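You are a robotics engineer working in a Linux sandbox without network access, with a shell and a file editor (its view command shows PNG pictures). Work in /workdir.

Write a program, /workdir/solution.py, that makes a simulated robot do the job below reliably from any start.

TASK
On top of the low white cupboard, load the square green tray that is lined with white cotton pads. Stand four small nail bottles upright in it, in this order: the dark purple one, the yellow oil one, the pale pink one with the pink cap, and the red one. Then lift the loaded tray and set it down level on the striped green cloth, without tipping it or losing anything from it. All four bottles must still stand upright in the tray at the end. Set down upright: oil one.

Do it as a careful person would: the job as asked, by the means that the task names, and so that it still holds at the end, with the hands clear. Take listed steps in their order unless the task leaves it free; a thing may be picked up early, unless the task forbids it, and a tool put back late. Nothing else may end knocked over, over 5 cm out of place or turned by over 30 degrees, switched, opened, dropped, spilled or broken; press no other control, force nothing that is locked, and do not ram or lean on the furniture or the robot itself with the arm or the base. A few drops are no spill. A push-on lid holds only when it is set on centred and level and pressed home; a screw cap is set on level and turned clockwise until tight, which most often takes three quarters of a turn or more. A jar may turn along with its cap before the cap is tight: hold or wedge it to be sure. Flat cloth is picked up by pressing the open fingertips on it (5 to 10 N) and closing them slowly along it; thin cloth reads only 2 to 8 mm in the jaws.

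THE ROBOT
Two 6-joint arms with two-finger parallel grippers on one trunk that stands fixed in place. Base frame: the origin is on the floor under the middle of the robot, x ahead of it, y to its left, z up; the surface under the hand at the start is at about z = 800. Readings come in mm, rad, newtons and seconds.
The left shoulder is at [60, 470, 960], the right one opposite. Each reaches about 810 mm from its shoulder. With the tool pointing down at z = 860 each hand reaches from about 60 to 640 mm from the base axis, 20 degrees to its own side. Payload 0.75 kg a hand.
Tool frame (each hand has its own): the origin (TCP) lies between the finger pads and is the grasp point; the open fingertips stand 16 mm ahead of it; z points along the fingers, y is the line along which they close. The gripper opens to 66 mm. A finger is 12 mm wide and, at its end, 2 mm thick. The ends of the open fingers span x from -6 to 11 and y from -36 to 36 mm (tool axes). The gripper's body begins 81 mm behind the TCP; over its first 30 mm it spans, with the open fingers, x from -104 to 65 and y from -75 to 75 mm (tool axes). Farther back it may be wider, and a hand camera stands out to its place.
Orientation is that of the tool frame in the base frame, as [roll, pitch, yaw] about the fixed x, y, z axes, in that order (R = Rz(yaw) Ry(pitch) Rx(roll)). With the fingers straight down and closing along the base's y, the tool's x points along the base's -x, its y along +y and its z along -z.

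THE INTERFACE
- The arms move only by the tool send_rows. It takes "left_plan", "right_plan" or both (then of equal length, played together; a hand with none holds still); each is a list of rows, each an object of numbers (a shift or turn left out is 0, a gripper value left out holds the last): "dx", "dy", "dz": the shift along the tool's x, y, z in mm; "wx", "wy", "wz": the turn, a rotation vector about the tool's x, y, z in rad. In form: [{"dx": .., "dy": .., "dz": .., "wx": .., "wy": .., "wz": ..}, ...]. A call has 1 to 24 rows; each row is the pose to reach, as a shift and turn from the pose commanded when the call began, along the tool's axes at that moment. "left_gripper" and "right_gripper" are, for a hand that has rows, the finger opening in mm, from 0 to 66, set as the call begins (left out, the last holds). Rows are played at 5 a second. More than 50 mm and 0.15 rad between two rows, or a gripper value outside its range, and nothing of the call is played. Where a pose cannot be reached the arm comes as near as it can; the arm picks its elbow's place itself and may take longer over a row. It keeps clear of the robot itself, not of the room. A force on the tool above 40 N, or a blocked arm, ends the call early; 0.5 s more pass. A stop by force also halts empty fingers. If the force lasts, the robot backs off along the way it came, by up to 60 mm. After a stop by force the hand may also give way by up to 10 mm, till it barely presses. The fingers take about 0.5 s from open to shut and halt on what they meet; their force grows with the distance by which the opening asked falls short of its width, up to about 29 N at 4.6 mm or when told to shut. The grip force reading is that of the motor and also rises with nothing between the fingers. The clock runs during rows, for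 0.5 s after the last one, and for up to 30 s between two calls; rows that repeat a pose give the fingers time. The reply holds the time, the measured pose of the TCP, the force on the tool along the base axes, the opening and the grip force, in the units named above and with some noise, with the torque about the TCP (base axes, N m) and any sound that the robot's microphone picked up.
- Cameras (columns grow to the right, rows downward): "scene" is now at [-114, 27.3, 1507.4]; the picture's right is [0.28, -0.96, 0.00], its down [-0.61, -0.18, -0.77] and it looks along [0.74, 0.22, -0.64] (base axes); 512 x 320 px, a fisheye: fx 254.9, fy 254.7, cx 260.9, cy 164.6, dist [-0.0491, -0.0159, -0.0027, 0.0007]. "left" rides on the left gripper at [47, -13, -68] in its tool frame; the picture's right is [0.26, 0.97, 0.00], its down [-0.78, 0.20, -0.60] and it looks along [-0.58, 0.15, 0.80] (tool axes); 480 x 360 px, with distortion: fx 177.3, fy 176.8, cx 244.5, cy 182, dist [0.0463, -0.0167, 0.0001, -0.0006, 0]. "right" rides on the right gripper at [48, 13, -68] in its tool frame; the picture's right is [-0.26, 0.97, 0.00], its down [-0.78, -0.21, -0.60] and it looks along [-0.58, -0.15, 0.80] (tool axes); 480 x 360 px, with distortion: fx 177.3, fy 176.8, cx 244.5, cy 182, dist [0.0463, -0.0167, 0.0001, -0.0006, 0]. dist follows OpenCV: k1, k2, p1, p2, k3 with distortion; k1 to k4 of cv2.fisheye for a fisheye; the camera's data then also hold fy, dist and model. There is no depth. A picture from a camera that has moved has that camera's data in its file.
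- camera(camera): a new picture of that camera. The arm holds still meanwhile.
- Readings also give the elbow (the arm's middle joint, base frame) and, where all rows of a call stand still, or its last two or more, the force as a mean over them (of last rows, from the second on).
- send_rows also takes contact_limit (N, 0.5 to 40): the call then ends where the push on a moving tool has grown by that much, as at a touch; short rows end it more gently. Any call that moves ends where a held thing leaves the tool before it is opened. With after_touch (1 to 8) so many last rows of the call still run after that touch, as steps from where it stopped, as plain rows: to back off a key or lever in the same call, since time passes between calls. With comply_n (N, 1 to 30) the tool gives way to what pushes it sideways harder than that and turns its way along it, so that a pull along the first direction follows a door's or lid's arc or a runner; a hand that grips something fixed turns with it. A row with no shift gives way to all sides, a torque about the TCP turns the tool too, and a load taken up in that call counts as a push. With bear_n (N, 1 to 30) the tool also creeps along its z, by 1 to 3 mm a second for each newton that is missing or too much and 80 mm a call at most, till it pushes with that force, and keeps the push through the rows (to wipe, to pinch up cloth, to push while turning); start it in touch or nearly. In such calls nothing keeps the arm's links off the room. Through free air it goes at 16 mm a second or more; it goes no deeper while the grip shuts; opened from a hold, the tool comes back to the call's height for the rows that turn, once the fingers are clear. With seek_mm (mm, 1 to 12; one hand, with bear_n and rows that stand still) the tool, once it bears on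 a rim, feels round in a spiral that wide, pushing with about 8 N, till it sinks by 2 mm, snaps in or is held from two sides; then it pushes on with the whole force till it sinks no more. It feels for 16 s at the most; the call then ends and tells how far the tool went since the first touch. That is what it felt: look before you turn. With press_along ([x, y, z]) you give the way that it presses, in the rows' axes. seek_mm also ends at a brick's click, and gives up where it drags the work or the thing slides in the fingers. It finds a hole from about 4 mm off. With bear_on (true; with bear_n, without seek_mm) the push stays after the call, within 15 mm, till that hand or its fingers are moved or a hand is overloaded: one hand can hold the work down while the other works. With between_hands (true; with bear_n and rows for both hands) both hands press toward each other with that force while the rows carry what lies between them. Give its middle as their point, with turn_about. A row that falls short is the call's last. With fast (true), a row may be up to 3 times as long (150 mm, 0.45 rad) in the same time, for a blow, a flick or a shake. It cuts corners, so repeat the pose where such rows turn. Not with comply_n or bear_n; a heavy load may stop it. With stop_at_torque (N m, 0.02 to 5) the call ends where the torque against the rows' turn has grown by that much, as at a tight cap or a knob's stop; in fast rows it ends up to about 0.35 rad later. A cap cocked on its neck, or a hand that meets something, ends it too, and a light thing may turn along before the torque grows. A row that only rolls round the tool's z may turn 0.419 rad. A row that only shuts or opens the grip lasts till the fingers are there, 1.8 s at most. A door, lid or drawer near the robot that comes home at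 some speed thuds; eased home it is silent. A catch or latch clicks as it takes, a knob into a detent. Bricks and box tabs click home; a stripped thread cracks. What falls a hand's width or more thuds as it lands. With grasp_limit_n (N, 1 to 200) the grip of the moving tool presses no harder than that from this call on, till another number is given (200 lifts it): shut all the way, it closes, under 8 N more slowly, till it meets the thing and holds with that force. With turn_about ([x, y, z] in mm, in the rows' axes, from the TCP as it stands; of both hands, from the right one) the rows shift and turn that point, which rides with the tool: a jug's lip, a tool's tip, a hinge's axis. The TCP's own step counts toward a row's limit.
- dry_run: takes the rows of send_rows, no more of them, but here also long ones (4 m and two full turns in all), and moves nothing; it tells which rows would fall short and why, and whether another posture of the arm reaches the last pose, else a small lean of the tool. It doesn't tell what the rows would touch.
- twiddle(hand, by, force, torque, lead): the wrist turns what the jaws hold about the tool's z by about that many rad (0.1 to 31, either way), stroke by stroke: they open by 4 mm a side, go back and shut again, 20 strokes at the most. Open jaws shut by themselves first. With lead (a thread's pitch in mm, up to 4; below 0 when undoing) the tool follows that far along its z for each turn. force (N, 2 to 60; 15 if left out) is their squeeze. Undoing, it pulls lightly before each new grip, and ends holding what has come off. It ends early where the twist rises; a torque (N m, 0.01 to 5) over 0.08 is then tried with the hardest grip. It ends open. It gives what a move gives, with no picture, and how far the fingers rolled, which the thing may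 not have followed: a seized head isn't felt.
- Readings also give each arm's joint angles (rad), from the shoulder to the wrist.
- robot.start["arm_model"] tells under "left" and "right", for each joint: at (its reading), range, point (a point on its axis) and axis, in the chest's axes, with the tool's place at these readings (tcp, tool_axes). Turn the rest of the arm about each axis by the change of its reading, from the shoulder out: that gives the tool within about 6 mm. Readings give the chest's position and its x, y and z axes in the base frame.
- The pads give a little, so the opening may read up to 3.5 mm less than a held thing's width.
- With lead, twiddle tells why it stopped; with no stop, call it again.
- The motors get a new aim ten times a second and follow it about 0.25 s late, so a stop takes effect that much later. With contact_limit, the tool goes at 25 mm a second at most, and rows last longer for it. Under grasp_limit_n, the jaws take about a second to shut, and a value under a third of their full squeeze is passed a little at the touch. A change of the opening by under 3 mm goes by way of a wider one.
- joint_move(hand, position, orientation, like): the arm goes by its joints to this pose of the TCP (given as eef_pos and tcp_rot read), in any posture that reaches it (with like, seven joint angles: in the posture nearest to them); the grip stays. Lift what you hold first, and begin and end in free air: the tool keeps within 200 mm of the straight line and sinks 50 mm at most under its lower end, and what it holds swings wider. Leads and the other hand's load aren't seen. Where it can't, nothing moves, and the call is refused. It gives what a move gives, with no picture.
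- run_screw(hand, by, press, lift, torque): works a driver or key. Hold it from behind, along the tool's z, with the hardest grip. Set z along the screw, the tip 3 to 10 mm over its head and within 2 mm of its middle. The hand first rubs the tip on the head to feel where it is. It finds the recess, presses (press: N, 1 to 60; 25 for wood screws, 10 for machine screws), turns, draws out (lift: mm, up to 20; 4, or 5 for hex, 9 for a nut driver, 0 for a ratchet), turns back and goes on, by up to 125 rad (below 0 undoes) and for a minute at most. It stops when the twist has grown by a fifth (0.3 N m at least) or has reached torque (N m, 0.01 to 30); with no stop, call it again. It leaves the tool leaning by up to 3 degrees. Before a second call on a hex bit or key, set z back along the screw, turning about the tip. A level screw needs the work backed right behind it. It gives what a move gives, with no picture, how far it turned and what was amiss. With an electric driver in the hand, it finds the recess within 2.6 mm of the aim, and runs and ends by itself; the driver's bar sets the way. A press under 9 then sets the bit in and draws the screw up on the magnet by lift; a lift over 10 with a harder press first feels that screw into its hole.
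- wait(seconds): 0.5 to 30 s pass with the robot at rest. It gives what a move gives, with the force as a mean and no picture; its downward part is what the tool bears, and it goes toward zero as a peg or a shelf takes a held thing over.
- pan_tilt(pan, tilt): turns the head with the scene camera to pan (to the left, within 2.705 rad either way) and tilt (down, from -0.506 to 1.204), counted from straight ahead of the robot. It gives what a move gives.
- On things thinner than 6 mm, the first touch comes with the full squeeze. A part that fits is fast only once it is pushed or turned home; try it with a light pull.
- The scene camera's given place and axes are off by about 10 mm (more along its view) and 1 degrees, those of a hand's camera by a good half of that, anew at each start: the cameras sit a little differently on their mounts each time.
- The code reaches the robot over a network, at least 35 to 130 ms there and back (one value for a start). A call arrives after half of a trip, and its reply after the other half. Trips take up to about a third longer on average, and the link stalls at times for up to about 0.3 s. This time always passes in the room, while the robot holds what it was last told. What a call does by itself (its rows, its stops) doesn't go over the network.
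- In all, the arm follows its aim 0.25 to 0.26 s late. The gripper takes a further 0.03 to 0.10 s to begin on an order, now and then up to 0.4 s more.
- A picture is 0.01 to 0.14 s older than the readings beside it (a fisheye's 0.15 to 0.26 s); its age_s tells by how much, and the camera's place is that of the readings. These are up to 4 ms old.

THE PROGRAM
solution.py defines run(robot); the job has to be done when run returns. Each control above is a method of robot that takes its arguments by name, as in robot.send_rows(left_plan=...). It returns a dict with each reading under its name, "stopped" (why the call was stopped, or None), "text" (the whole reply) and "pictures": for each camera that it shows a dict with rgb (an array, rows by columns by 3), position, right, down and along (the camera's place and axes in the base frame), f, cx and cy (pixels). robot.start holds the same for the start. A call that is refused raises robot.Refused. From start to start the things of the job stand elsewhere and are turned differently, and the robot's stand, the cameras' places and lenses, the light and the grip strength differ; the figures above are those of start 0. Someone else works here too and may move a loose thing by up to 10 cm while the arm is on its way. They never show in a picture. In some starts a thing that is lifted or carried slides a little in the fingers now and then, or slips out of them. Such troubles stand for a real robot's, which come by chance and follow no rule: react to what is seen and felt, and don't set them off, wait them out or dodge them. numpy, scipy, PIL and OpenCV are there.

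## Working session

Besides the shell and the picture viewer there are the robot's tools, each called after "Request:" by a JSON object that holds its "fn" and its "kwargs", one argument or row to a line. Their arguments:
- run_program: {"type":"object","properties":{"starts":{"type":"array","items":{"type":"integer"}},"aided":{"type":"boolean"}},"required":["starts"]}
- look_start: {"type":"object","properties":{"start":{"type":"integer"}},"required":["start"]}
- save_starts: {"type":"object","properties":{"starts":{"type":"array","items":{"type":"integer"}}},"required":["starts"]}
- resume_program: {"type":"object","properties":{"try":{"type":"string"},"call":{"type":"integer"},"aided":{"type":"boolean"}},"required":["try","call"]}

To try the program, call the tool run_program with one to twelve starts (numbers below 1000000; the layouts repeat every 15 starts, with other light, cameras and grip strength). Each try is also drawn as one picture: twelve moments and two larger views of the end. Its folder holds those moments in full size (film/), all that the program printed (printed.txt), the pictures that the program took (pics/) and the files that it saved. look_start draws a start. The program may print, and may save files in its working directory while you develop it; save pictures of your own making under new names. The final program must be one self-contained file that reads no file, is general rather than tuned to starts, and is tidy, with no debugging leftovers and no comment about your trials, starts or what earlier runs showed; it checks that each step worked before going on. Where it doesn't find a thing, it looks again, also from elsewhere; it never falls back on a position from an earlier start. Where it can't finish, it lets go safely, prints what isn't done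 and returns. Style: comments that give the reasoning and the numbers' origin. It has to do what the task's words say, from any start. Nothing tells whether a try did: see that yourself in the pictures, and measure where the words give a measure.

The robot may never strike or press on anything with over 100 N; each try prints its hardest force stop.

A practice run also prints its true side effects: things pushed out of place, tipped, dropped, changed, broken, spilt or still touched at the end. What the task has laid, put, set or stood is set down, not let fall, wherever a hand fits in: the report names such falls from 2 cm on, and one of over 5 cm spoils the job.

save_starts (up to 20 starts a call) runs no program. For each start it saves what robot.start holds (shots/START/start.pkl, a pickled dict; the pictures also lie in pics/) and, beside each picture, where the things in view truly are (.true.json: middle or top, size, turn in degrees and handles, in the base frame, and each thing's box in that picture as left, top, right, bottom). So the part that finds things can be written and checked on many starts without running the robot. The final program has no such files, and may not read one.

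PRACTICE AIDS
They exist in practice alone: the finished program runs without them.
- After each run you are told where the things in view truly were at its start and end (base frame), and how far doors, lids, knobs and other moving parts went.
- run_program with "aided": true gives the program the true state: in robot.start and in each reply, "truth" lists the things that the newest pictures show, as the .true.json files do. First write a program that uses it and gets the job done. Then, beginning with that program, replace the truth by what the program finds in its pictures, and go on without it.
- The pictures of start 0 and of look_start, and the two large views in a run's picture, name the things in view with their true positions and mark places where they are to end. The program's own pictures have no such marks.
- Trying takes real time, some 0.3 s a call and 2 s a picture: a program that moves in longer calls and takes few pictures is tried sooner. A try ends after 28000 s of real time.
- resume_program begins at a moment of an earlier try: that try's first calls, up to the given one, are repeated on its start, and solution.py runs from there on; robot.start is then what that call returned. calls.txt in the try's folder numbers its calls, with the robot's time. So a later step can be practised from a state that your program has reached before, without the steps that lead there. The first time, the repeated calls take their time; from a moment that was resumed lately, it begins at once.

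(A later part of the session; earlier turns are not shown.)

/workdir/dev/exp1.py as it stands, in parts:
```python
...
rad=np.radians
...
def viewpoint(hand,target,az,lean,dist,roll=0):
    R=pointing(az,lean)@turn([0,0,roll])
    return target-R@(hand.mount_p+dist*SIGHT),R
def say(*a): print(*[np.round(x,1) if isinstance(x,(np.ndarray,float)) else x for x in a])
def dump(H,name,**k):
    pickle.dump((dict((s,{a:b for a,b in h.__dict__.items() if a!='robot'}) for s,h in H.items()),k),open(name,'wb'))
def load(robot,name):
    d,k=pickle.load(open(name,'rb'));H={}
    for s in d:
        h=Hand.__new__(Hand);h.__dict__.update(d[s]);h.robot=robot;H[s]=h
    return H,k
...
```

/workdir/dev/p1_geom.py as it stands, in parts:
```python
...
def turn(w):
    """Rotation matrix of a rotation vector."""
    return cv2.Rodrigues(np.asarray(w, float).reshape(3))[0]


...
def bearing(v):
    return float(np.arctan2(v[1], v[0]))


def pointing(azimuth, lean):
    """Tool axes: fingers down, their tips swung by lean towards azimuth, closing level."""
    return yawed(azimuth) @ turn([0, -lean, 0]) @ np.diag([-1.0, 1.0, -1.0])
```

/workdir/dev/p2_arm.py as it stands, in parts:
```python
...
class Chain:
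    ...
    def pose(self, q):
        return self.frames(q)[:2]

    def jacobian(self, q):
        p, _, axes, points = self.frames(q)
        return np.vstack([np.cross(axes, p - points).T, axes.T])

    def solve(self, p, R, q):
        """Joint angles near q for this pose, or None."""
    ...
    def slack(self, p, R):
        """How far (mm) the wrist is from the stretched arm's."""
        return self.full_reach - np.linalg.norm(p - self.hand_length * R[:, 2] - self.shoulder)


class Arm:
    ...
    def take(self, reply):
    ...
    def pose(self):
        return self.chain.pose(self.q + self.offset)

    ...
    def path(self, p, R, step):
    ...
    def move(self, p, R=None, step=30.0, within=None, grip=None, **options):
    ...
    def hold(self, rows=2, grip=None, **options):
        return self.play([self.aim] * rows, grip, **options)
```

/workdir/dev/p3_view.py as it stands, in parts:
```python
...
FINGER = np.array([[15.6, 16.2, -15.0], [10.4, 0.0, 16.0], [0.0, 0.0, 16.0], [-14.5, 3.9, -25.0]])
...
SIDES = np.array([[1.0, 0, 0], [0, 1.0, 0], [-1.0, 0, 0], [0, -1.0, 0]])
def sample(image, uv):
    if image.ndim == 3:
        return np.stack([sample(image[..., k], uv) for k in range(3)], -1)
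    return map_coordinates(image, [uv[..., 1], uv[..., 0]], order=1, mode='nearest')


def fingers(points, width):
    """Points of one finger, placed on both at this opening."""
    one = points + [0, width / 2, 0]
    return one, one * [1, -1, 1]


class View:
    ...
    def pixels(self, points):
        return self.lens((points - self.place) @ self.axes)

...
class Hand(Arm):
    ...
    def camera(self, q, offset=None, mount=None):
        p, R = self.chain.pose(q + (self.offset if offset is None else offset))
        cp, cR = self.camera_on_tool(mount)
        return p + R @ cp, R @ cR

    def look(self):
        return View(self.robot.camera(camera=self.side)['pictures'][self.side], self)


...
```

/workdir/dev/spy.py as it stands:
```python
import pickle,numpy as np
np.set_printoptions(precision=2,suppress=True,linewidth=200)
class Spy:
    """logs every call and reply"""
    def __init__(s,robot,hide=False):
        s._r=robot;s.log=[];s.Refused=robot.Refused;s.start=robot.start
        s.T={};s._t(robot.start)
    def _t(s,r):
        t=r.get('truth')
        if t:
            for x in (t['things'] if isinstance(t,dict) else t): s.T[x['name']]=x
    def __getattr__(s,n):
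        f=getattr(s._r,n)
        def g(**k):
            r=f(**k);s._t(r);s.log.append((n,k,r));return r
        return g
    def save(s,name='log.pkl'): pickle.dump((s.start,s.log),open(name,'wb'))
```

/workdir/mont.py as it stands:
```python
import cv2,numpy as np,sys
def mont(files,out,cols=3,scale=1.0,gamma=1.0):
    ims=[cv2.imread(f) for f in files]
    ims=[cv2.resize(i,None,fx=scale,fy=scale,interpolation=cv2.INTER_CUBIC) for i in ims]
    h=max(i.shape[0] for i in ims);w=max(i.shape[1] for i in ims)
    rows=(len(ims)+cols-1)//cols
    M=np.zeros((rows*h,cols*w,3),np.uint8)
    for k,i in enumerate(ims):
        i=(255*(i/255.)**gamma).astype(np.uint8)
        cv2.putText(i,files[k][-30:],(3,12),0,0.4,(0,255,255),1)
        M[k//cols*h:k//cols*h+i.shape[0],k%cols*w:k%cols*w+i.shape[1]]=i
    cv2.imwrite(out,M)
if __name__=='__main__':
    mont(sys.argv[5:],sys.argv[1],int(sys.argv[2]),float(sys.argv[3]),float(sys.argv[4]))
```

Request:
{"fn": "run_program", "kwargs": {
  "starts": [0],
  "aided": true
}}

```text
start 0: the program ran to its end; ended at 192 s after 122 calls; force stops 2, the hardest at 40 N; side effects: none; picture: runs/009_start0/film.png
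truly, at the start (base frame, mm): plum polish bottle middle [545.0, -90.0, 823.0], turned -90.0 degrees; pad tray top [392.0, -63.0, 804.0], turned -7.0 degrees; cuticle oil bottle middle [545.0, 10.0, 823.0], turned -90.0 degrees; pink gel bottle middle [500.0, 100.0, 823.0], turned -90.0 degrees; red polish bottle middle [390.0, 110.0, 823.0], turned -90.0 degrees; cotton pad tray middle [392.0, -63.0, 806.0], turned -7.0 degrees; small terry cloth middle [427.0, -252.0, 803.0], its own corners [[328.0, -148.0, 803.0], [322.0, -346.0, 803.0], [521.0, -352.0, 803.0], [527.0, -155.0, 803.0]], 100% lying open; red polish brush middle [390.0, 110.0, 841.0], turned -90.0 degrees; spray bottle trigger middle [363.0, 310.0, 1025.0], turned to -0.0 degrees (shut 0.0, open 20.0); cotton pad middle [362.0, -85.0, 802.0], its own corners [[330.0, -105.0, 802.0], [379.0, -114.0, 802.0], [395.0, -65.0, 802.0], [345.0, -57.0, 802.0]], 100% lying open; cotton pad middle [422.0, -93.0, 802.0], its own corners [[390.0, -115.0, 802.0], [440.0, -120.0, 802.0], [453.0, -71.0, 802.0], [403.0, -66.0, 802.0]], 100% lying open; cotton pad middle [370.0, -25.0, 802.0], its own corners [[339.0, -49.0, 802.0], [390.0, -52.0, 802.0], [400.0, -2.0, 802.0], [350.0, 1.0, 802.0]], 100% lying open; pink gel brush middle [500.0, 100.0, 841.0], turned -90.0 degrees; spray bottle middle [400.0, 310.0, 935.0], turned 0.0 degrees; cotton pad middle [429.0, -33.0, 802.0], its own corners [[400.0, -58.0, 802.0], [450.0, -59.0, 802.0], [458.0, -8.0, 802.0], [408.0, -8.0, 802.0]], 100% lying open; plum polish brush middle [545.0, -90.0, 841.0], turned -90.0 degrees
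truly, at the end (base frame, mm): plum polish bottle middle [424.0, -37.0, 825.0], turned -78.0 degrees; pad tray top [392.0, -63.0, 804.0], turned -7.0 degrees; cuticle oil bottle middle [363.0, -32.0, 825.0], turned -80.0 degrees; pink gel bottle middle [418.0, -99.0, 825.0], turned -96.0 degrees; red polish bottle middle [359.0, -93.0, 825.0], turned -99.0 degrees; cotton pad tray middle [392.0, -63.0, 806.0], turned -7.0 degrees; small terry cloth middle [427.0, -252.0, 803.0], its own corners [[328.0, -148.0, 803.0], [322.0, -346.0, 803.0], [521.0, -352.0, 803.0], [527.0, -155.0, 803.0]], 100% lying open; red polish brush middle [359.0, -93.0, 843.0], turned -99.0 degrees; pink gel brush middle [418.0, -99.0, 843.0], turned -96.0 degrees; cuticle oil brush middle [363.0, -32.0, 843.0], turned -80.0 degrees; plum polish brush middle [424.0, -37.0, 843.0], turned -78.0 degrees; cotton pad middle [362.0, -86.0, 802.0], its own corners [[330.0, -107.0, 802.0], [380.0, -115.0, 802.0], [395.0, -66.0, 802.0], [345.0, -58.0, 802.0]], 100% lying open; cotton pad middle [422.0, -93.0, 802.0], its own corners [[390.0, -115.0, 802.0], [440.0, -121.0, 802.0], [453.0, -71.0, 802.0], [403.0, -66.0, 802.0]], 100% lying open; cotton pad middle [370.0, -25.0, 802.0], its own corners [[339.0, -49.0, 802.0], [390.0, -52.0, 802.0], [400.0, -2.0, 802.0], [350.0, 1.0, 802.0]], 100% lying open; cotton pad middle [429.0, -33.0, 802.0], its own corners [[400.0, -58.0, 802.0], [450.0, -59.0, 802.0], [458.0, -8.0, 802.0], [408.0, -8.0, 802.0]], 100% lying open; spray bottle trigger middle [363.0, 310.0, 1025.0], turned to -0.0 degrees (shut 0.0, open 20.0)
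truly, parts that move: spray bottle trigger turns from 0 (shut) to 20 (open) degrees: -0 at the start, -0 to -0 on the way, -0 at the end
right True [-2.6  3.4  2.6]
left True [-0.7  9.7  6.9]
calib 799.3 [393.1 -63.2 799.3] [392. -63. 800.] 0.9 [-0.1 -0.2 -0.2  0.2  0.4 -1. ] [-0.3 -0.2  0.3  1.2 -1.  -0.8]
calls 34
plum polish bottle lean 14.0 at [-1.3  0.4 -0.4] 72.3
 closed 16.7 28.7 (array([545., -90., 823.]), 1, -90.0)
 lifted 16.7 [-0.7  0.1 25.7] (array([544., -90., 849.]), 1, -90.0)
 over (array([425., -36., 842.]), 1, -78.0)
 down [-0.7 -1.  -0.3] [ -9.  -12.5  -5.4] (array([425., -37., 828.]), 1, -78.0)
 left (array([424., -37., 825.]), 0, -78.0) [426.  -35.3 804. ]
cuticle oil bottle lean 32.0 at [ 0.4  0.1 -0.9] 106.4
 closed 17.0 28.7 (array([546.,   9., 824.]), 1, -90.0)
 lifted 17.0 [-0.2  0.6 28.7] (array([546.,  10., 853.]), 1, -90.0)
 over (array([363., -33., 844.]), 1, -80.0)
 down [-1.5 -1.7 -2.1] [-0.3  1.3 -2.7] (array([363., -32., 826.]), 1, -80.0)
 left (array([363., -32., 825.]), 0, -80.0) [364.3 -29.  804. ]
pink gel bottle lean 43.0 at [-1.2 -0.2 -0.3] 141.4
 closed 16.7 29.2 (array([501.,  99., 824.]), 2, -90.0)
 lifted 16.7 [ 0.5  1.2 26.7] (array([502., 101., 850.]), 2, -90.0)
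 over (array([420., -98., 843.]), 2, -96.0)
 down [-1.3 -1.6 -2.3] [-5.9 -5.6 -2.8] (array([418., -99., 826.]), 2, -97.0)
 left (array([418., -99., 825.]), 0, -96.0) [419.7 -97.  804. ]
red polish bottle lean 27.0 at [-0.7 -0.5  0.4] 173.6
 closed 17.0 26.5 (array([391., 109., 824.]), 3, -90.0)
 lifted 17.0 [ 1.1  1.2 27.2] (array([393., 110., 851.]), 2, -90.0)
 over (array([359., -92., 843.]), 2, -99.0)
 down [ 0.1 -1.  -2.3] [-2.1 -3.2 -3.9] (array([359., -93., 825.]), 3, -99.0)
 left (array([359., -93., 825.]), 0, -99.0) [358.  -90.7 804. ]
calls 122
```

```bash
cd /workdir/dev; python - <<'EOF'
import pickle,numpy as np
np.set_printoptions(precision=1,suppress=True,linewidth=200)
st,L=pickle.load(open('../runs/009_start0/log.pkl','rb'))
for i,(n,k,r) in enumerate(L):
    if n=='send_rows' and (r['stopped'] or i<34):
        h='right' if 'right_plan' in k else 'left'
        print(i+1,h,len(k[h+'_plan']),r['clock'],np.array(r[h+'_eef_pos']),np.array(r[h+'_joint angles']),np.array(r[h+'_force']),r['stopped'])
print(L[[i for i,x in enumerate(L) if x[2].get('stopped')][0]][2]['text'][:900])
EOF
head -5 ../runs/009_start0/calls.txt | cut -c1-200
```

```text
2 right 3 1.4 [ 313.4 -165.4 1066.1] [0.9 0.1 0.  1.4 0.  1.6 0.9] [-0.8 -0.3 -0.4] None
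4 right 3 2.8 [ 313.5 -165.4 1066.1] [ 0.9  0.1  0.   1.4 -0.   1.6  0.9] [-1.  -2.6 -0.4] None
6 left 3 4.4 [ 278.7   78.2 1070.8] [1.1 0.3 0.  1.1 0.  1.7 1.1] [ 3.8 -7.5  5. ] None
8 left 3 5.8 [ 279.1   78.5 1070.8] [1.1 0.3 0.  1.1 0.  1.7 1.1] [-2.6  3.9 -2.8] None
9 left 12 8.9 [ 299.4  150.3 1129.8] [0.9 0.2 0.  1.1 0.  1.9 0.1] [-4.4  5.6 -9.5] None
10 right 15 12.5 [ 333.3 -156.3 1001.5] [ 0.8 -0.1  0.   2.   0.   0.7 -0.1] [1.9 3.9 0.8] None
12 right 11 15.8 [343.2 -91.7 951.7] [ 1.1  0.2  0.   1.7 -0.4  0.9  1. ] [-3.4 -5.5 -3.9] None
14 right 20 21.1 [403.  -43.9 954.2] [ 0.9  0.7  0.   0.8 -0.   1.6 -0.9] [5.8 7.2 3.7] None
16 right 22 26.9 [412.1 -74.6 929.4] [0.8 0.7 0.  1.  0.  1.5 0.9] [-0.7  0.5 -3.3] None
18 right 19 31.9 [ 398.1 -107.6  936. ] [ 0.7  0.3  0.   1.6  0.4  0.9 -0.9] [6.3 4.7 0.3] None
20 right 10 35.1 [ 365.1 -118.   920.4] [ 0.8  0.1  0.   2.   0.1  0.4 -0.1] [-2.7 -4.1 -3. ] None
22 right 13 38.9 [ 328.9 -330.1 1041.4] [ 0.5 -0.3  0.   2.  -0.   1.3  0.2] [3.2 2.  3.3] None
23 left 12 41.9 [ 296.3  116.2 1032.5] [ 1.  -0.2  0.   2.   0.1  0.6 -0.1] [ 2.1 -3.8  0.9] None
25 left 9 44.8 [384.4  65.  991.5] [ 0.8  0.3  0.   1.6  0.5  0.9 -0.9] [-2.   1.4 -0.6] None
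27 left 12 48.3 [314.3  21.2 977.4] [ 1.1  0.2  0.   1.7 -0.4  0.7  0.7] [-0.7  5.2 -4.3] None
29 left 13 52.0 [ 354.8   13.6 1014.7] [ 1.   0.4  0.   1.3  0.   1.1 -0.6] [0.5 0.4 0.2] None
31 left 16 56.3 [ 351.4   29.6 1003.9] [1.  0.3 0.  1.4 0.  1.  0.6] [ 2.  -1.5 -2.3] None
33 left 11 59.7 [ 298.2  149.8 1129.2] [ 1.  -0.2  0.   1.6 -0.1  1.2  0.2] [-4.1  3.5 -7.7] None
59 right 5 99.5 [546.8   9.  915. ] [0.8 0.9 0.  0.6 0.  1.  0. ] [15.6 15.2  4.8] stopped in row 5 (right hand): the force on the tool passed its limit at 40 N (the readings are from after the stop); the commanded pose is now the measured one
83 right 5 134.3 [498.6  96.8 918.4] [ 0.9  1.   0.   0.6 -0.   0.8  0. ] [ -7.8 -10.2  -3.6] stopped in row 5 (right hand): the force on the tool passed its limit at 40 N (the readings are from after the stop); the commanded pose is now the measured one
clock: 99.5
left_eef_pos: [298.9, 149.7, 1131.8]
left_tcp_rot: [-3.138, 0.506, 2.344]
left_force: [-1.1, -0.5, -0.7]
left_moment: [-0.03, 0.04, 0.02]
left_grip_width: 66.0
left_finger_force: 0.1
left_joint angles: [0.97, -0.175, 0.0, 1.609, -0.086, 1.21, 0.182]
left_elbow: [63.9, 465.0, 1266.0]
right_eef_pos: [546.8, 9.0, 915.0]
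right_tcp_rot: [3.131, 0.557, -2.383]
right_force: [15.6, 15.2, 4.8]
right_moment: [-0.3, 0.22, 0.02]
right_grip_width: 49.6
right_finger_force: 0.0
right_joint angles: [0.777, 0.941, 0.0, 0.642, 0.002, 1.002, 0.014]
right_elbow: [258.1, -275.0, 1089.0]
right joints allow a turn about the tool's z of: [2.967, -2.967]
chest position: [0.0, 0.1, 960.0]
chest axes: [[1.0, 0.0, 0.0], [0.0, 1.0, 0.0], [0.0, 0.0, 1.0]]
head pan, tilt: [0.0, 0.901]
stops so far: 1, the hardest at 40 N
stopped in row 5 (right hand): the force on the tool passed its limit at 40 N (the rea
1 0.1 s camera
2 1.4 s send_rows
3 1.5 s camera
4 2.8 s send_rows
5 3.0 s camera
```

View /workdir/runs/009_start0/film.png

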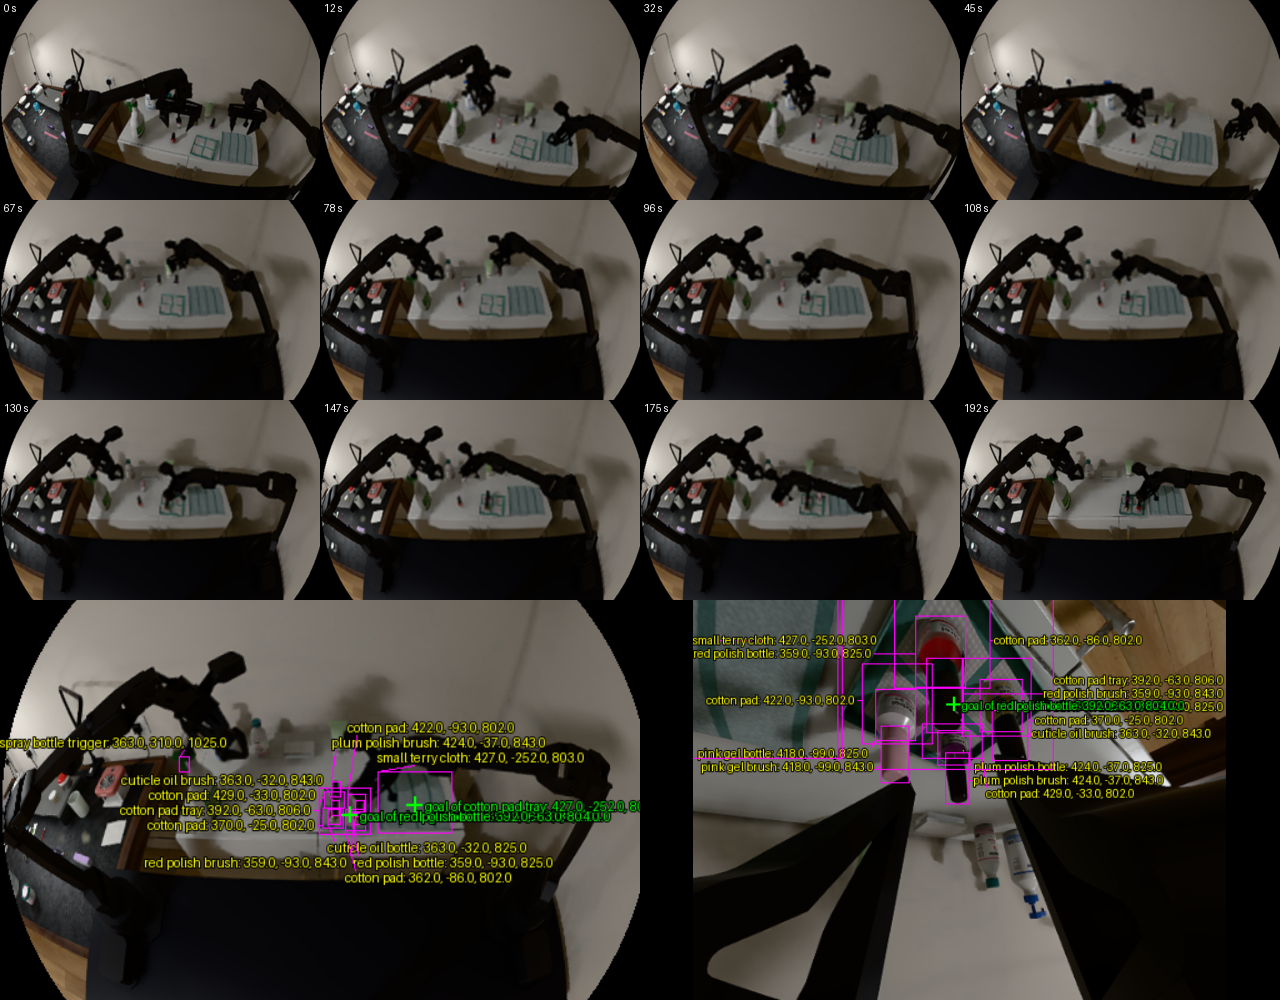

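```bash
cd /workdir/dev; cat > an6.py <<'EOF'
from p3_view import *
import pickle
np.set_printoptions(precision=2,suppress=True,linewidth=200)
st,L=pickle.load(open('../runs/009_start0/log.pkl','rb'))
class Rb:pass
rb=Rb();rb.start=st;a=Arm(rb,'right');aim=a.q.copy();D=[]
for i,(n,k,r) in enumerate(L):
    if n!='send_rows' or 'right_plan' not in k: continue
    p0,R0=a.chain.pose(aim);q=aim;A=[]
    for row in k['right_plan']:
        v=np.array([row[x] for x in('dx','dy','dz','wx','wy','wz')]);q=a.chain.solve(p0+R0@v[:3],R0@turn(v[3:]),q);A.append(q)
    q0=a.q;a.take(r);aim=a.q.copy() if r['stopped'] else q
    J=a.chain.jacobian(a.q);tau=J.T@np.r_[a.force/1000,a.moment]
    D.append(np.r_[aim-a.q,tau])
    if i+1 in(57,58,59,60,82,83,84): 
        print(i+1,bool(r['stopped']),'slack',a.chain.slack(*a.pose()).round(),'tau',tau,'q moved',np.degrees(a.q-q0));print(np.degrees(np.array(A)-q0)[-5:,:5])
D=np.array(D)
for j in range(6):
    c=np.polyfit(D[:,j],D[:,6+j],1);print(j,c,np.std(np.polyval(c,D[:,j])-D[:,6+j]).round(2),D[:,6+j].std().round(2))
print(np.degrees(a.lag))
EOF
python an6.py
```

```text
57 False slack 58.0 tau [ 0.65  2.94  3.88  0.25  1.89 -0.02] q moved [-0.01 -0.09  0.1  -0.   -0.12 -0.01]
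[[ 0.07 -0.93  0.18 -0.09 -0.3 ]
 [ 0.07 -0.93  0.18 -0.09 -0.3 ]
 [ 0.07 -0.93  0.18 -0.09 -0.3 ]
 [ 0.07 -0.93  0.18 -0.09 -0.3 ]
 [ 0.07 -0.93  0.18 -0.09 -0.3 ]]
58 False slack 13.0 tau [-0.15 -3.23 -5.15 -0.06 -4.24 -0.03] q moved [ -5.23  17.47 -26.45   0.1   -9.36  -0.13]
[[ -4.13  12.26 -18.    -0.44  -9.72]
 [ -5.02  16.72 -25.02  -0.1  -10.76]
 [ -5.02  16.72 -25.02  -0.1  -10.76]
 [ -5.02  16.72 -25.02  -0.1  -10.76]
 [ -4.98  15.55 -24.29  -0.25 -10.31]]
59 True slack 15.0 tau [-0.05 -3.89 -5.36 -0.08 -3.83 -0.05] q moved [-0.03 -0.36  1.84 -0.01 -0.97  0.03]
[[ 0.11 -2.05  0.81 -0.23 -0.78]
 [ 0.28 -3.1   2.88 -0.51 -1.5 ]
 [ 0.28 -3.1   2.88 -0.51 -1.5 ]
 [ 0.28 -3.1   2.88 -0.51 -1.5 ]
 [ 0.27 -1.98  2.21 -0.4  -1.  ]]
82 False slack 14.0 tau [ 0.35 -1.28 -3.06  0.   -2.54 -0.03] q moved [ -2.94  37.19 -60.35   1.79  12.78  -0.52]
[[ -2.9   29.6  -45.37   1.82   7.28]
 [ -3.23  37.49 -59.6    1.91  12.09]
 [ -3.23  37.49 -59.6    1.91  12.09]
 [ -3.23  37.49 -59.6    1.91  12.09]
 [ -3.14  36.14 -59.     1.74  11.6 ]]
83 True slack 15.0 tau [-0.07  2.77  3.28 -0.09  2.03 -0.04] q moved [-0.19 -0.29  0.87 -0.32 -0.33 -0.08]
[[-0.16 -1.72  0.62  0.06 -0.71]
 [-0.34 -2.4   1.95 -0.22 -1.67]
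 [-0.34 -2.4   1.95 -0.22 -1.67]
 [-0.34 -2.4   1.95 -0.22 -1.67]
 [-0.22 -1.1   1.4  -0.09 -1.23]]
0 [-7.24  0.  ] 0.41 0.41
1 [7.96 0.99] 2.03 2.03
2 [-44.22   0.8 ] 3.15 3.19
3 [-0.68  0.01] 0.1 0.1
4 [-8.69  0.16] 2.05 2.05
5 [0.28 0.  ] 0.04 0.04
[[-0.15 -1.3  -0.6  -0.2  -0.2  -0.25]
 [ 0.15  0.6   0.35  0.2   0.2   0.25]]
```

```bash
cd /workdir
cat > dev/exp2.py <<'EOF'
from exp1 import *
B=['plum polish bottle','cuticle oil bottle','pink gel bottle','red polish bottle']
def st(robot,tag,a):
    robot.camera(camera='left')
    t=robot.T['cotton pad tray']
    say(tag,a.pose()[0],a.width,a.reply['right_finger_force'],a.force,'tray',t['centre'],t['tilt'],t['yaw'],t['foot_top_z'],[(robot.T[n]['centre'][2],robot.T[n]['tilt']) for n in B if n in robot.T])
def run(robot):
    robot=Spy(robot)
    H,k=load(robot,'/workdir/runs/009_start0/s2.pkl');a,L=H['right'],H['left'];c,Rt,z=k['c'],k['Rt'],k['z']
    n=max((Rt@s for s in SIDES),key=lambda n:n@(a.chain.shoulder-c))
    along=np.cross(UP,n);along*=np.sign(along@(c-a.chain.shoulder))
    al=rad(ALPHA)
    R=turn(np.cross(UP,n)*al)@pointing(bearing(along),0)
    tip=c+63.5*n+3*UP;p=tip-R@[5.2,0,16]
    a.move([*a.pose()[0][:2],950])
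    a.move(p+110*UP+10*n,R,grip=16)
    pl,Rl=viewpoint(L,c+20*UP,-1.3,rad(50),280);say(pl);L.move(pl,Rl)
    a.move(p+25*UP+3*n,R,step=15,within=1.5);a.look();st(robot,'above',a)
    a.move(p,R,step=6,within=1.2);a.look();st(robot,'down',a);say(p)
    a.hold(5,grip=0);a.look();st(robot,'shut',a)
    p0,R0=a.pose()
    for h in(5,10,15,20,30,40):
        a.move(p0+h*UP,R0,step=4);st(robot,'up%d'%h,a)
    a.look();robot.wait(seconds=5);st(robot,'wait',a)
    robot.save()
ALPHA=7
EOF
cat > solution.py <<'EOF'
import sys; sys.path.insert(0,'/workdir/dev')
from exp2 import run
EOF
```

```text
(no output)
```

Request:
{"fn": "resume_program", "kwargs": {
  "try": "runs/009_start0",
  "call": 122,
  "aided": true
}}

```text
start 0: the program ran to its end; ended at 229 s after 30 calls; force stops 2, the hardest at 40 N; side effects: pad tray is still touched; pink gel/cap is still touched; picture: runs/010_start0/film.png
truly, at the start (base frame, mm): plum polish bottle middle [545.0, -90.0, 823.0], turned -90.0 degrees; pad tray top [392.0, -63.0, 804.0], turned -7.0 degrees; cuticle oil bottle middle [545.0, 10.0, 823.0], turned -90.0 degrees; pink gel bottle middle [500.0, 100.0, 823.0], turned -90.0 degrees; red polish bottle middle [390.0, 110.0, 823.0], turned -90.0 degrees; cotton pad tray middle [392.0, -63.0, 806.0], turned -7.0 degrees; small terry cloth middle [427.0, -252.0, 803.0], its own corners [[328.0, -148.0, 803.0], [322.0, -346.0, 803.0], [521.0, -352.0, 803.0], [527.0, -155.0, 803.0]], 100% lying open; red polish brush middle [390.0, 110.0, 841.0], turned -90.0 degrees; spray bottle trigger middle [363.0, 310.0, 1025.0], turned to -0.0 degrees (shut 0.0, open 20.0); cotton pad middle [362.0, -85.0, 802.0], its own corners [[330.0, -105.0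, 802.0], [379.0, -114.0, 802.0], [395.0, -65.0, 802.0], [345.0, -57.0, 802.0]], 100% lying open; cotton pad middle [422.0, -93.0, 802.0], its own corners [[390.0, -115.0, 802.0], [440.0, -120.0, 802.0], [453.0, -71.0, 802.0], [403.0, -66.0, 802.0]], 100% lying open; cotton pad middle [370.0, -25.0, 802.0], its own corners [[339.0, -49.0, 802.0], [390.0, -52.0, 802.0], [400.0, -2.0, 802.0], [350.0, 1.0, 802.0]], 100% lying open; pink gel brush middle [500.0, 100.0, 841.0], turned -90.0 degrees; spray bottle middle [400.0, 310.0, 935.0], turned 0.0 degrees; cotton pad middle [429.0, -33.0, 802.0], its own corners [[400.0, -58.0, 802.0], [450.0, -59.0, 802.0], [458.0, -8.0, 802.0], [408.0, -8.0, 802.0]], 100% lying open; plum polish brush middle [545.0, -90.0, 841.0], turned -90.0 degrees
truly, at the end (base frame, mm): plum polish bottle middle [421.0, -40.0, 875.0], turned -76.0 degrees; pad tray top [391.0, -62.0, 851.0], turned -7.0 degrees; cuticle oil bottle middle [359.0, -37.0, 875.0], turned -78.0 degrees; pink gel bottle middle [417.0, -100.0, 869.0], turned -96.0 degrees; red polish bottle middle [358.0, -98.0, 868.0], turned -97.0 degrees; cotton pad tray middle [391.0, -63.0, 853.0], turned -7.0 degrees; small terry cloth middle [427.0, -252.0, 803.0], its own corners [[328.0, -148.0, 803.0], [322.0, -346.0, 803.0], [521.0, -352.0, 803.0], [527.0, -155.0, 803.0]], 100% lying open; cotton pad middle [421.0, -92.0, 847.0], its own corners [[390.0, -115.0, 844.0], [440.0, -119.0, 844.0], [451.0, -70.0, 849.0], [401.0, -66.0, 849.0]], 100% lying open; cotton pad middle [361.0, -88.0, 846.0], its own corners [[329.0, -110.0, 844.0], [380.0, -116.0, 844.0], [393.0, -67.0, 849.0], [342.0, -61.0, 849.0]], 100% lying open; pink gel brush middle [417.0, -101.0, 887.0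], turned -96.0 degrees; red polish brush middle [358.0, -99.0, 886.0], turned -97.0 degrees; cotton pad middle [426.0, -33.0, 853.0], its own corners [[397.0, -59.0, 850.0], [448.0, -58.0, 851.0], [454.0, -8.0, 856.0], [403.0, -9.0, 855.0]], 100% lying open; plum polish brush middle [421.0, -42.0, 893.0], turned -76.0 degrees; cotton pad middle [366.0, -28.0, 853.0], its own corners [[337.0, -52.0, 850.0], [387.0, -53.0, 850.0], [396.0, -4.0, 856.0], [345.0, -2.0, 855.0]], 100% lying open; cuticle oil brush middle [359.0, -39.0, 892.0], turned -78.0 degrees; spray bottle middle [400.0, 310.0, 935.0], turned 0.0 degrees
truly, parts that move: spray bottle trigger turns from 0 (shut) to 20 (open) degrees: -0 at the start, -0 to -0 on the way, -0 at the end
[364.5  89.7 959.8]
above [ 392.  -132.5  843. ] 16.0 0.0 [-0.2 -2.7 -1.1] tray [392.0, -63.0, 806.0] 0 -7.0 [800.0, 812.0] [(825.0, 0), (825.0, 0), (825.0, 0), (825.0, 0)]
down [ 391.1 -127.7  819.3] 16.0 0.1 [ 8.2  8.1 -0.3] tray [392.0, -63.0, 806.0] 0 -7.0 [800.0, 812.0] [(825.0, 0), (825.0, 0), (826.0, 2), (825.0, 0)]
[ 391.7 -128.8  818.2]
shut [ 391.4 -128.6  819.3] 0.3 28.7 [0.3 0.7 0.5] tray [392.0, -64.0, 812.0] 5 -7.0 [800.0, 824.0] [(834.0, 5), (833.0, 5), (828.0, 5), (828.0, 5)]
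up5 [ 389.9 -129.   822.2] 0.3 29.0 [ 2.5  2.2 -4. ] tray [390.0, -64.0, 815.0] 5 -7.0 [803.0, 828.0] [(837.0, 5), (837.0, 6), (831.0, 5), (831.0, 5)]
up10 [ 391.  -129.2  827.9] 0.3 29.3 [-0.4  0.4 -1.9] tray [391.0, -64.0, 821.0] 6 -7.0 [808.0, 833.0] [(842.0, 6), (842.0, 6), (837.0, 5), (836.0, 5)]
up15 [ 391.1 -128.8  831.8] 0.3 29.8 [-0.6  1.1 -2.4] tray [392.0, -64.0, 825.0] 6 -7.0 [812.0, 838.0] [(847.0, 6), (846.0, 6), (841.0, 5), (840.0, 6)]
up20 [ 392.1 -129.   838. ] 0.3 29.1 [ 4.5  4.5 -1.5] tray [392.0, -64.0, 831.0] 6 -7.0 [818.0, 843.0] [(853.0, 6), (852.0, 6), (847.0, 5), (846.0, 6)]
up30 [ 390.5 -128.1  847.8] 0.3 29.0 [-3.3 -4.  -4.7] tray [391.0, -63.0, 841.0] 6 -7.0 [828.0, 854.0] [(863.0, 6), (862.0, 6), (857.0, 5), (856.0, 6)]
up40 [ 389.8 -128.4  858.9] 0.3 28.8 [-4.7 -4.9 -3.4] tray [390.0, -64.0, 852.0] 6 -7.0 [839.0, 865.0] [(874.0, 6), (874.0, 6), (868.0, 5), (867.0, 6)]
wait [ 389.8 -128.4  858.9] 0.3 28.8 [-4.7 -4.9 -3.4] tray [391.0, -63.0, 853.0] 6 -7.0 [840.0, 866.0] [(875.0, 6), (875.0, 6), (869.0, 5), (868.0, 6)]
```

```bash
cd /workdir
cat > dev/exp3.py <<'EOF'
from exp1 import *
def run(robot):
    robot=Spy(robot)
    H,k=load(robot,'/workdir/runs/009_start0/s1.pkl');a,L=H['right'],H['left']
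    P=np.array([400,-230,960.]);az=bearing(P-a.chain.shoulder)
    a.move(P,pointing(az,0),grip=20)
    pl,Rl=viewpoint(L,P+30*UP,-1.3,rad(72),215);say(pl);L.move(pl,Rl)
    V=[]
    for r in np.arange(-150,151,20):
        a.move(P,pointing(az+rad(r),0));a.hold(2)
        L.take(a.reply);v=L.look();v.hand=None;V.append((v,a.pose(),a.width))
    pickle.dump(V,open('carve.pkl','wb'))
EOF
sed -i 's/exp2/exp3/' solution.py
```

```text
(no output)
```

Request:
{"fn": "resume_program", "kwargs": {
  "try": "runs/009_start0",
  "call": 34
}}

```text
start 0: the program ran to its end; ended at 123 s after 51 calls; force stops 0; side effects: none; picture: runs/011_start0/film.png
truly, at the start (base frame, mm): plum polish bottle middle [545.0, -90.0, 823.0], turned -90.0 degrees; pad tray top [392.0, -63.0, 804.0], turned -7.0 degrees; cuticle oil bottle middle [545.0, 10.0, 823.0], turned -90.0 degrees; pink gel bottle middle [500.0, 100.0, 823.0], turned -90.0 degrees; red polish bottle middle [390.0, 110.0, 823.0], turned -90.0 degrees; cotton pad tray middle [392.0, -63.0, 806.0], turned -7.0 degrees; small terry cloth middle [427.0, -252.0, 803.0], its own corners [[328.0, -148.0, 803.0], [322.0, -346.0, 803.0], [521.0, -352.0, 803.0], [527.0, -155.0, 803.0]], 100% lying open; red polish brush middle [390.0, 110.0, 841.0], turned -90.0 degrees; spray bottle trigger middle [363.0, 310.0, 1025.0], turned to -0.0 degrees (shut 0.0, open 20.0); cotton pad middle [362.0, -85.0, 802.0], its own corners [[330.0, -105.0, 802.0], [379.0, -114.0, 802.0], [395.0, -65.0, 802.0], [345.0, -57.0, 802.0]], 100% lying open; cotton pad middle [422.0, -93.0, 802.0], its own corners [[390.0, -115.0, 802.0], [440.0, -120.0, 802.0], [453.0, -71.0, 802.0], [403.0, -66.0, 802.0]],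 100% lying open; cotton pad middle [370.0, -25.0, 802.0], its own corners [[339.0, -49.0, 802.0], [390.0, -52.0, 802.0], [400.0, -2.0, 802.0], [350.0, 1.0, 802.0]], 100% lying open; pink gel brush middle [500.0, 100.0, 841.0], turned -90.0 degrees; spray bottle middle [400.0, 310.0, 935.0], turned 0.0 degrees; cotton pad middle [429.0, -33.0, 802.0], its own corners [[400.0, -58.0, 802.0], [450.0, -59.0, 802.0], [458.0, -8.0, 802.0], [408.0, -8.0, 802.0]], 100% lying open; plum polish brush middle [545.0, -90.0, 841.0], turned -90.0 degrees
truly, at the end (base frame, mm): pad tray top [392.0, -63.0, 804.0], turned -7.0 degrees; pink gel bottle middle [500.0, 100.0, 823.0], turned -90.0 degrees; red polish bottle middle [390.0, 110.0, 823.0], turned -90.0 degrees; cotton pad tray middle [392.0, -63.0, 806.0], turned -7.0 degrees; small terry cloth middle [427.0, -252.0, 803.0], its own corners [[328.0, -148.0, 803.0], [322.0, -346.0, 803.0], [521.0, -352.0, 803.0], [527.0, -155.0, 803.0]], 100% lying open; cotton pad middle [422.0, -93.0, 802.0], its own corners [[390.0, -115.0, 802.0], [440.0, -120.0, 802.0], [453.0, -71.0, 802.0], [403.0, -66.0, 802.0]], 100% lying open; cotton pad middle [362.0, -85.0, 802.0], its own corners [[330.0, -105.0, 802.0], [379.0, -114.0, 802.0], [395.0, -65.0, 802.0], [345.0, -57.0, 802.0]], 100% lying open; cotton pad middle [429.0, -33.0, 802.0], its own corners [[400.0, -58.0, 802.0], [450.0, -59.0, 802.0], [458.0, -8.0, 802.0], [408.0, -8.0, 802.0]], 100% lying open; cotton pad middle [370.0, -25.0, 802.0], its own corners [[339.0, -49.0, 802.0], [390.0, -52.0, 802.0], [400.0, -2.0, 802.0], [350.0, 1.0, 802.0]], 100% lying open; red polish brush middle [390.0, 110.0, 841.0], turned -90.0 degrees; hand cream tube middle [620.0, -50.0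, 865.0], turned 90.0 degrees; cotton bud box lid middle [620.0, 70.0, 819.0], turned -90.0 degrees; spray bottle middle [400.0, 310.0, 935.0], turned 0.0 degrees
truly, parts that move: spray bottle trigger turns from 0 (shut) to 20 (open) degrees: -0 at the start, -0 to -0 on the way, -0 at the end
[ 377.5  -98.9 1050.9]
```

```bash
cd /workdir/dev; cat > an7.py <<'EOF'
from p3_view import *
import pickle
V=pickle.load(open('../runs/011_start0/carve.pkl','rb'))
ims=[]
for v,(p,R),w in V:
    im=(np.clip(v.rgb,0,1)**.5*230).astype(np.uint8)[...,::-1].copy()
    for f in fingers(FINGER,w):
        cv2.polylines(im,[(v.pixels(p+f@R.T)*16).astype(np.int32)],False,(0,0,255),1,cv2.LINE_AA,4)
    ims.append(im[0:300,110:370])
cv2.imwrite('../view/a.png',np.vstack([np.hstack(ims[i:i+6]) for i in (0,6)]))
EOF
python an7.py
```

```text
(no output)
```

View /workdir/view/a.png

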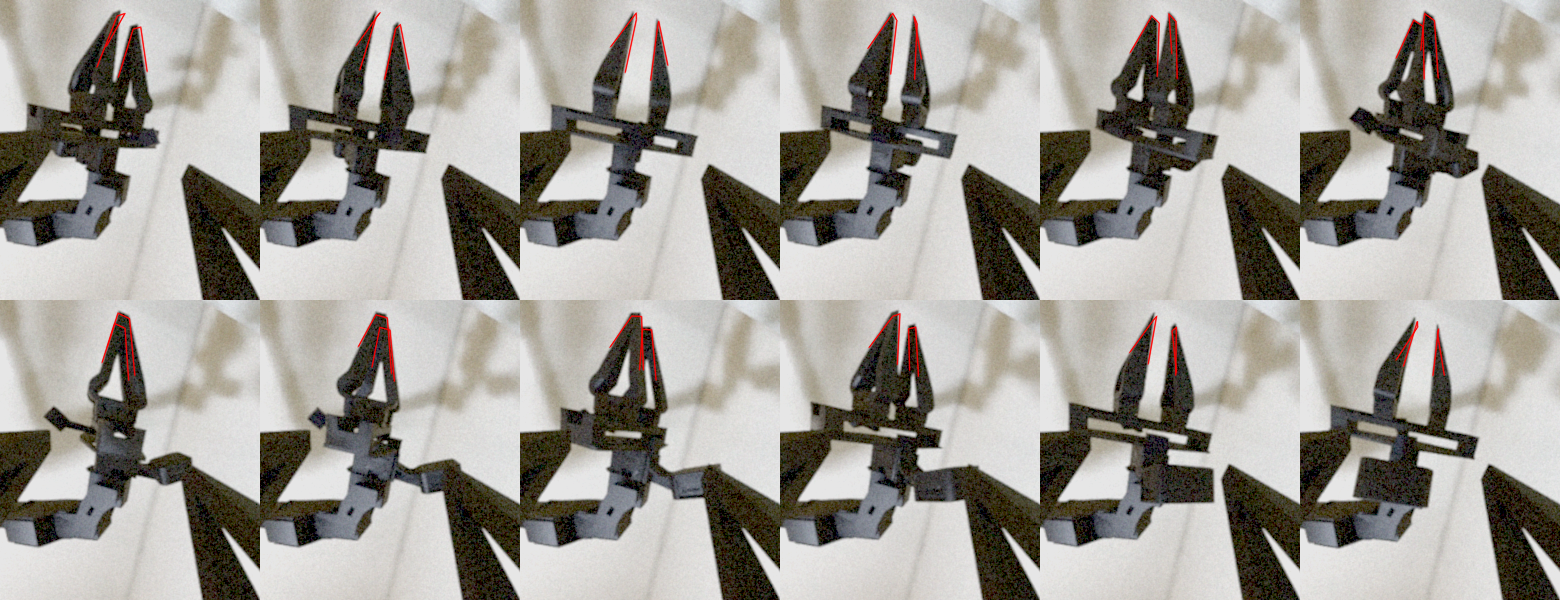

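```bash
cd /workdir/dev; cat > an7.py <<'EOF'
from p3_view import *
import pickle
from scipy.optimize import minimize
V=pickle.load(open('../runs/011_start0/carve.pkl','rb'))
def carve(G,d):
    n=0
    for v,(p,R),w in V:
        uv=v.pixels(p+d+G@R.T);n=n+(sample(v.light,uv)>.36)
    return n<=0
g=np.stack(np.meshgrid(np.arange(-30,32,1.5),np.arange(-42,43,1.5),np.arange(-50,20,3.)),-1).reshape(-1,3)
best=max(((carve(g,np.array([x,0,0.])).sum(),x) for x in np.arange(-5,5.1,.5)));print(best,V[0][2])
d=np.array([best[1],0,0])
X,Y=np.meshgrid(np.arange(-70,76,1.),np.arange(-85,86,1.),indexing='ij');ims=[]
for z in [14,5,-5,-15,-25,-32,-40,-48,-55,-62,-68,-74,-80,-90,-100]:
    m=carve(np.stack([X,Y,X*0+z],-1),d)
    if m.any():
        k=m&(np.abs(X)<35)&(Y>0);print(z,'x',X[m].min(),X[m].max(),'y',Y[m].min(),Y[m].max(),'inner',Y[k].min() if k.any() else 0)
    im=np.full(m.shape+(3,),255,np.uint8);im[(X%10==0)|(Y%10==0)]=215;im[m]=60;im[(X==0)|(Y==0)]=(0,0,255)
    im=cv2.resize(im,None,fx=1.8,fy=1.8,interpolation=0);cv2.putText(im,str(z),(3,14),0,.5,(255,0,0));ims.append(im)
cv2.imwrite('../view/a.png',np.vstack([np.hstack(ims[i:i+5]) for i in (0,5,10)]))
EOF
python an7.py
```

```text
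(np.int64(3925), np.float64(0.0)) 20.1
5 x -5.0 9.0 y -16.0 16.0 inner 13.0
-5 x -9.0 13.0 y -21.0 21.0 inner 13.0
-15 x -14.0 15.0 y -26.0 26.0 inner 13.0
-25 x -18.0 16.0 y -30.0 30.0 inner 15.0
-32 x -21.0 21.0 y -33.0 33.0 inner 16.0
-40 x -24.0 25.0 y -35.0 35.0 inner 16.0
-48 x -24.0 25.0 y -35.0 35.0 inner 17.0
-55 x -23.0 25.0 y -38.0 38.0 inner 18.0
-62 x -19.0 19.0 y -37.0 37.0 inner 18.0
-68 x -19.0 19.0 y -37.0 37.0 inner 18.0
-74 x -19.0 56.0 y -72.0 73.0 inner 1.0
-80 x -17.0 59.0 y -73.0 73.0 inner 1.0
-90 x -36.0 19.0 y -72.0 72.0 inner 1.0
-100 x -36.0 16.0 y -17.0 20.0 inner 1.0
```

View /workdir/view/a.png

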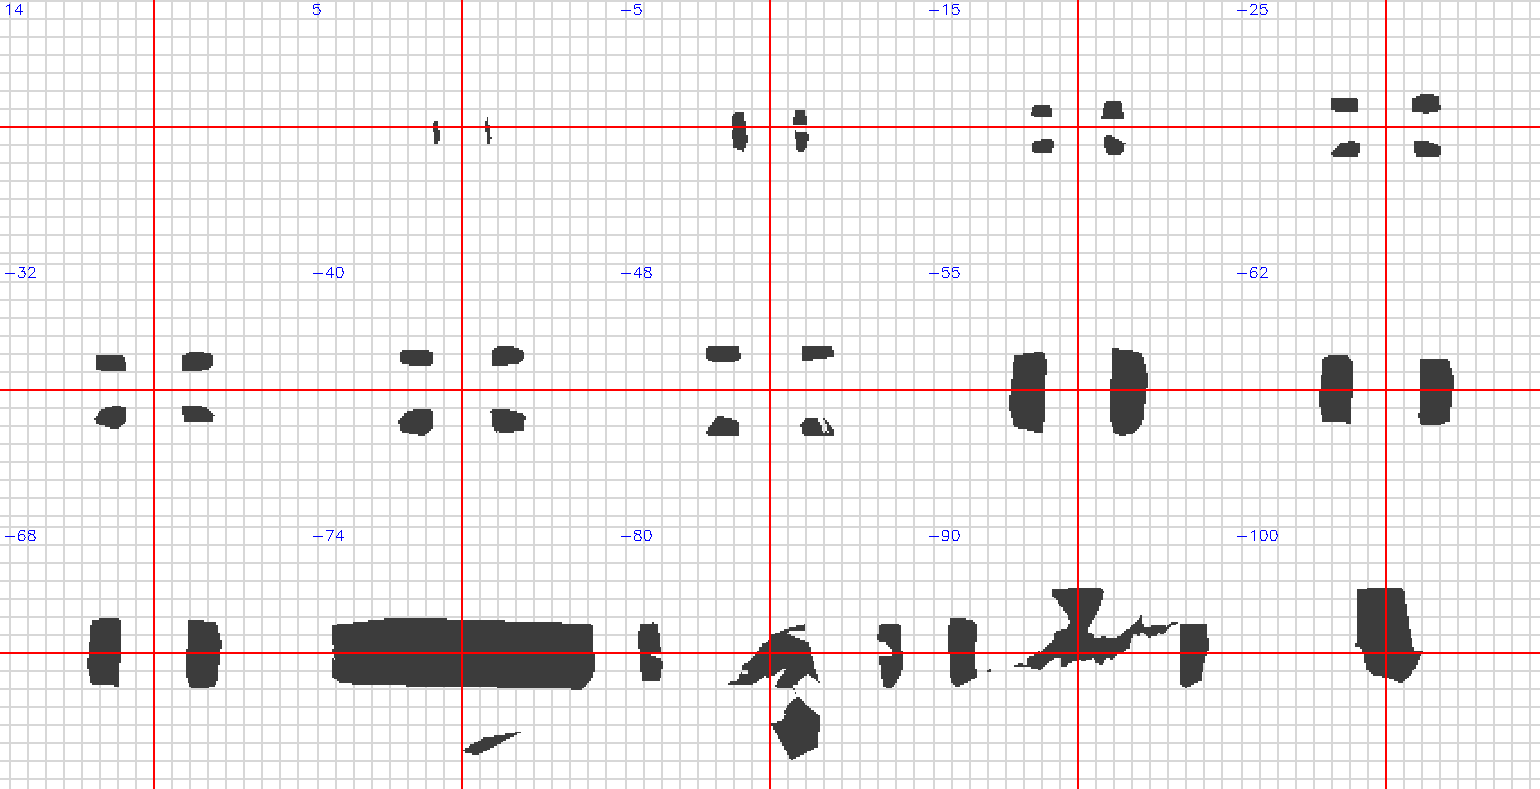

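```bash
cd /workdir
f=($(ls runs/009_start0/pics/*right.png)); echo ${#f[@]}; python mont.py view/a.png 4 0.8 0.7 ${f[15]} ${f[16]} ${f[17]} ${f[18]} ${f[21]} ${f[22]} ${f[23]} ${f[24]} ${f[27]} ${f[29]} ${f[30]} ${f[32]}
```

```text
33
```

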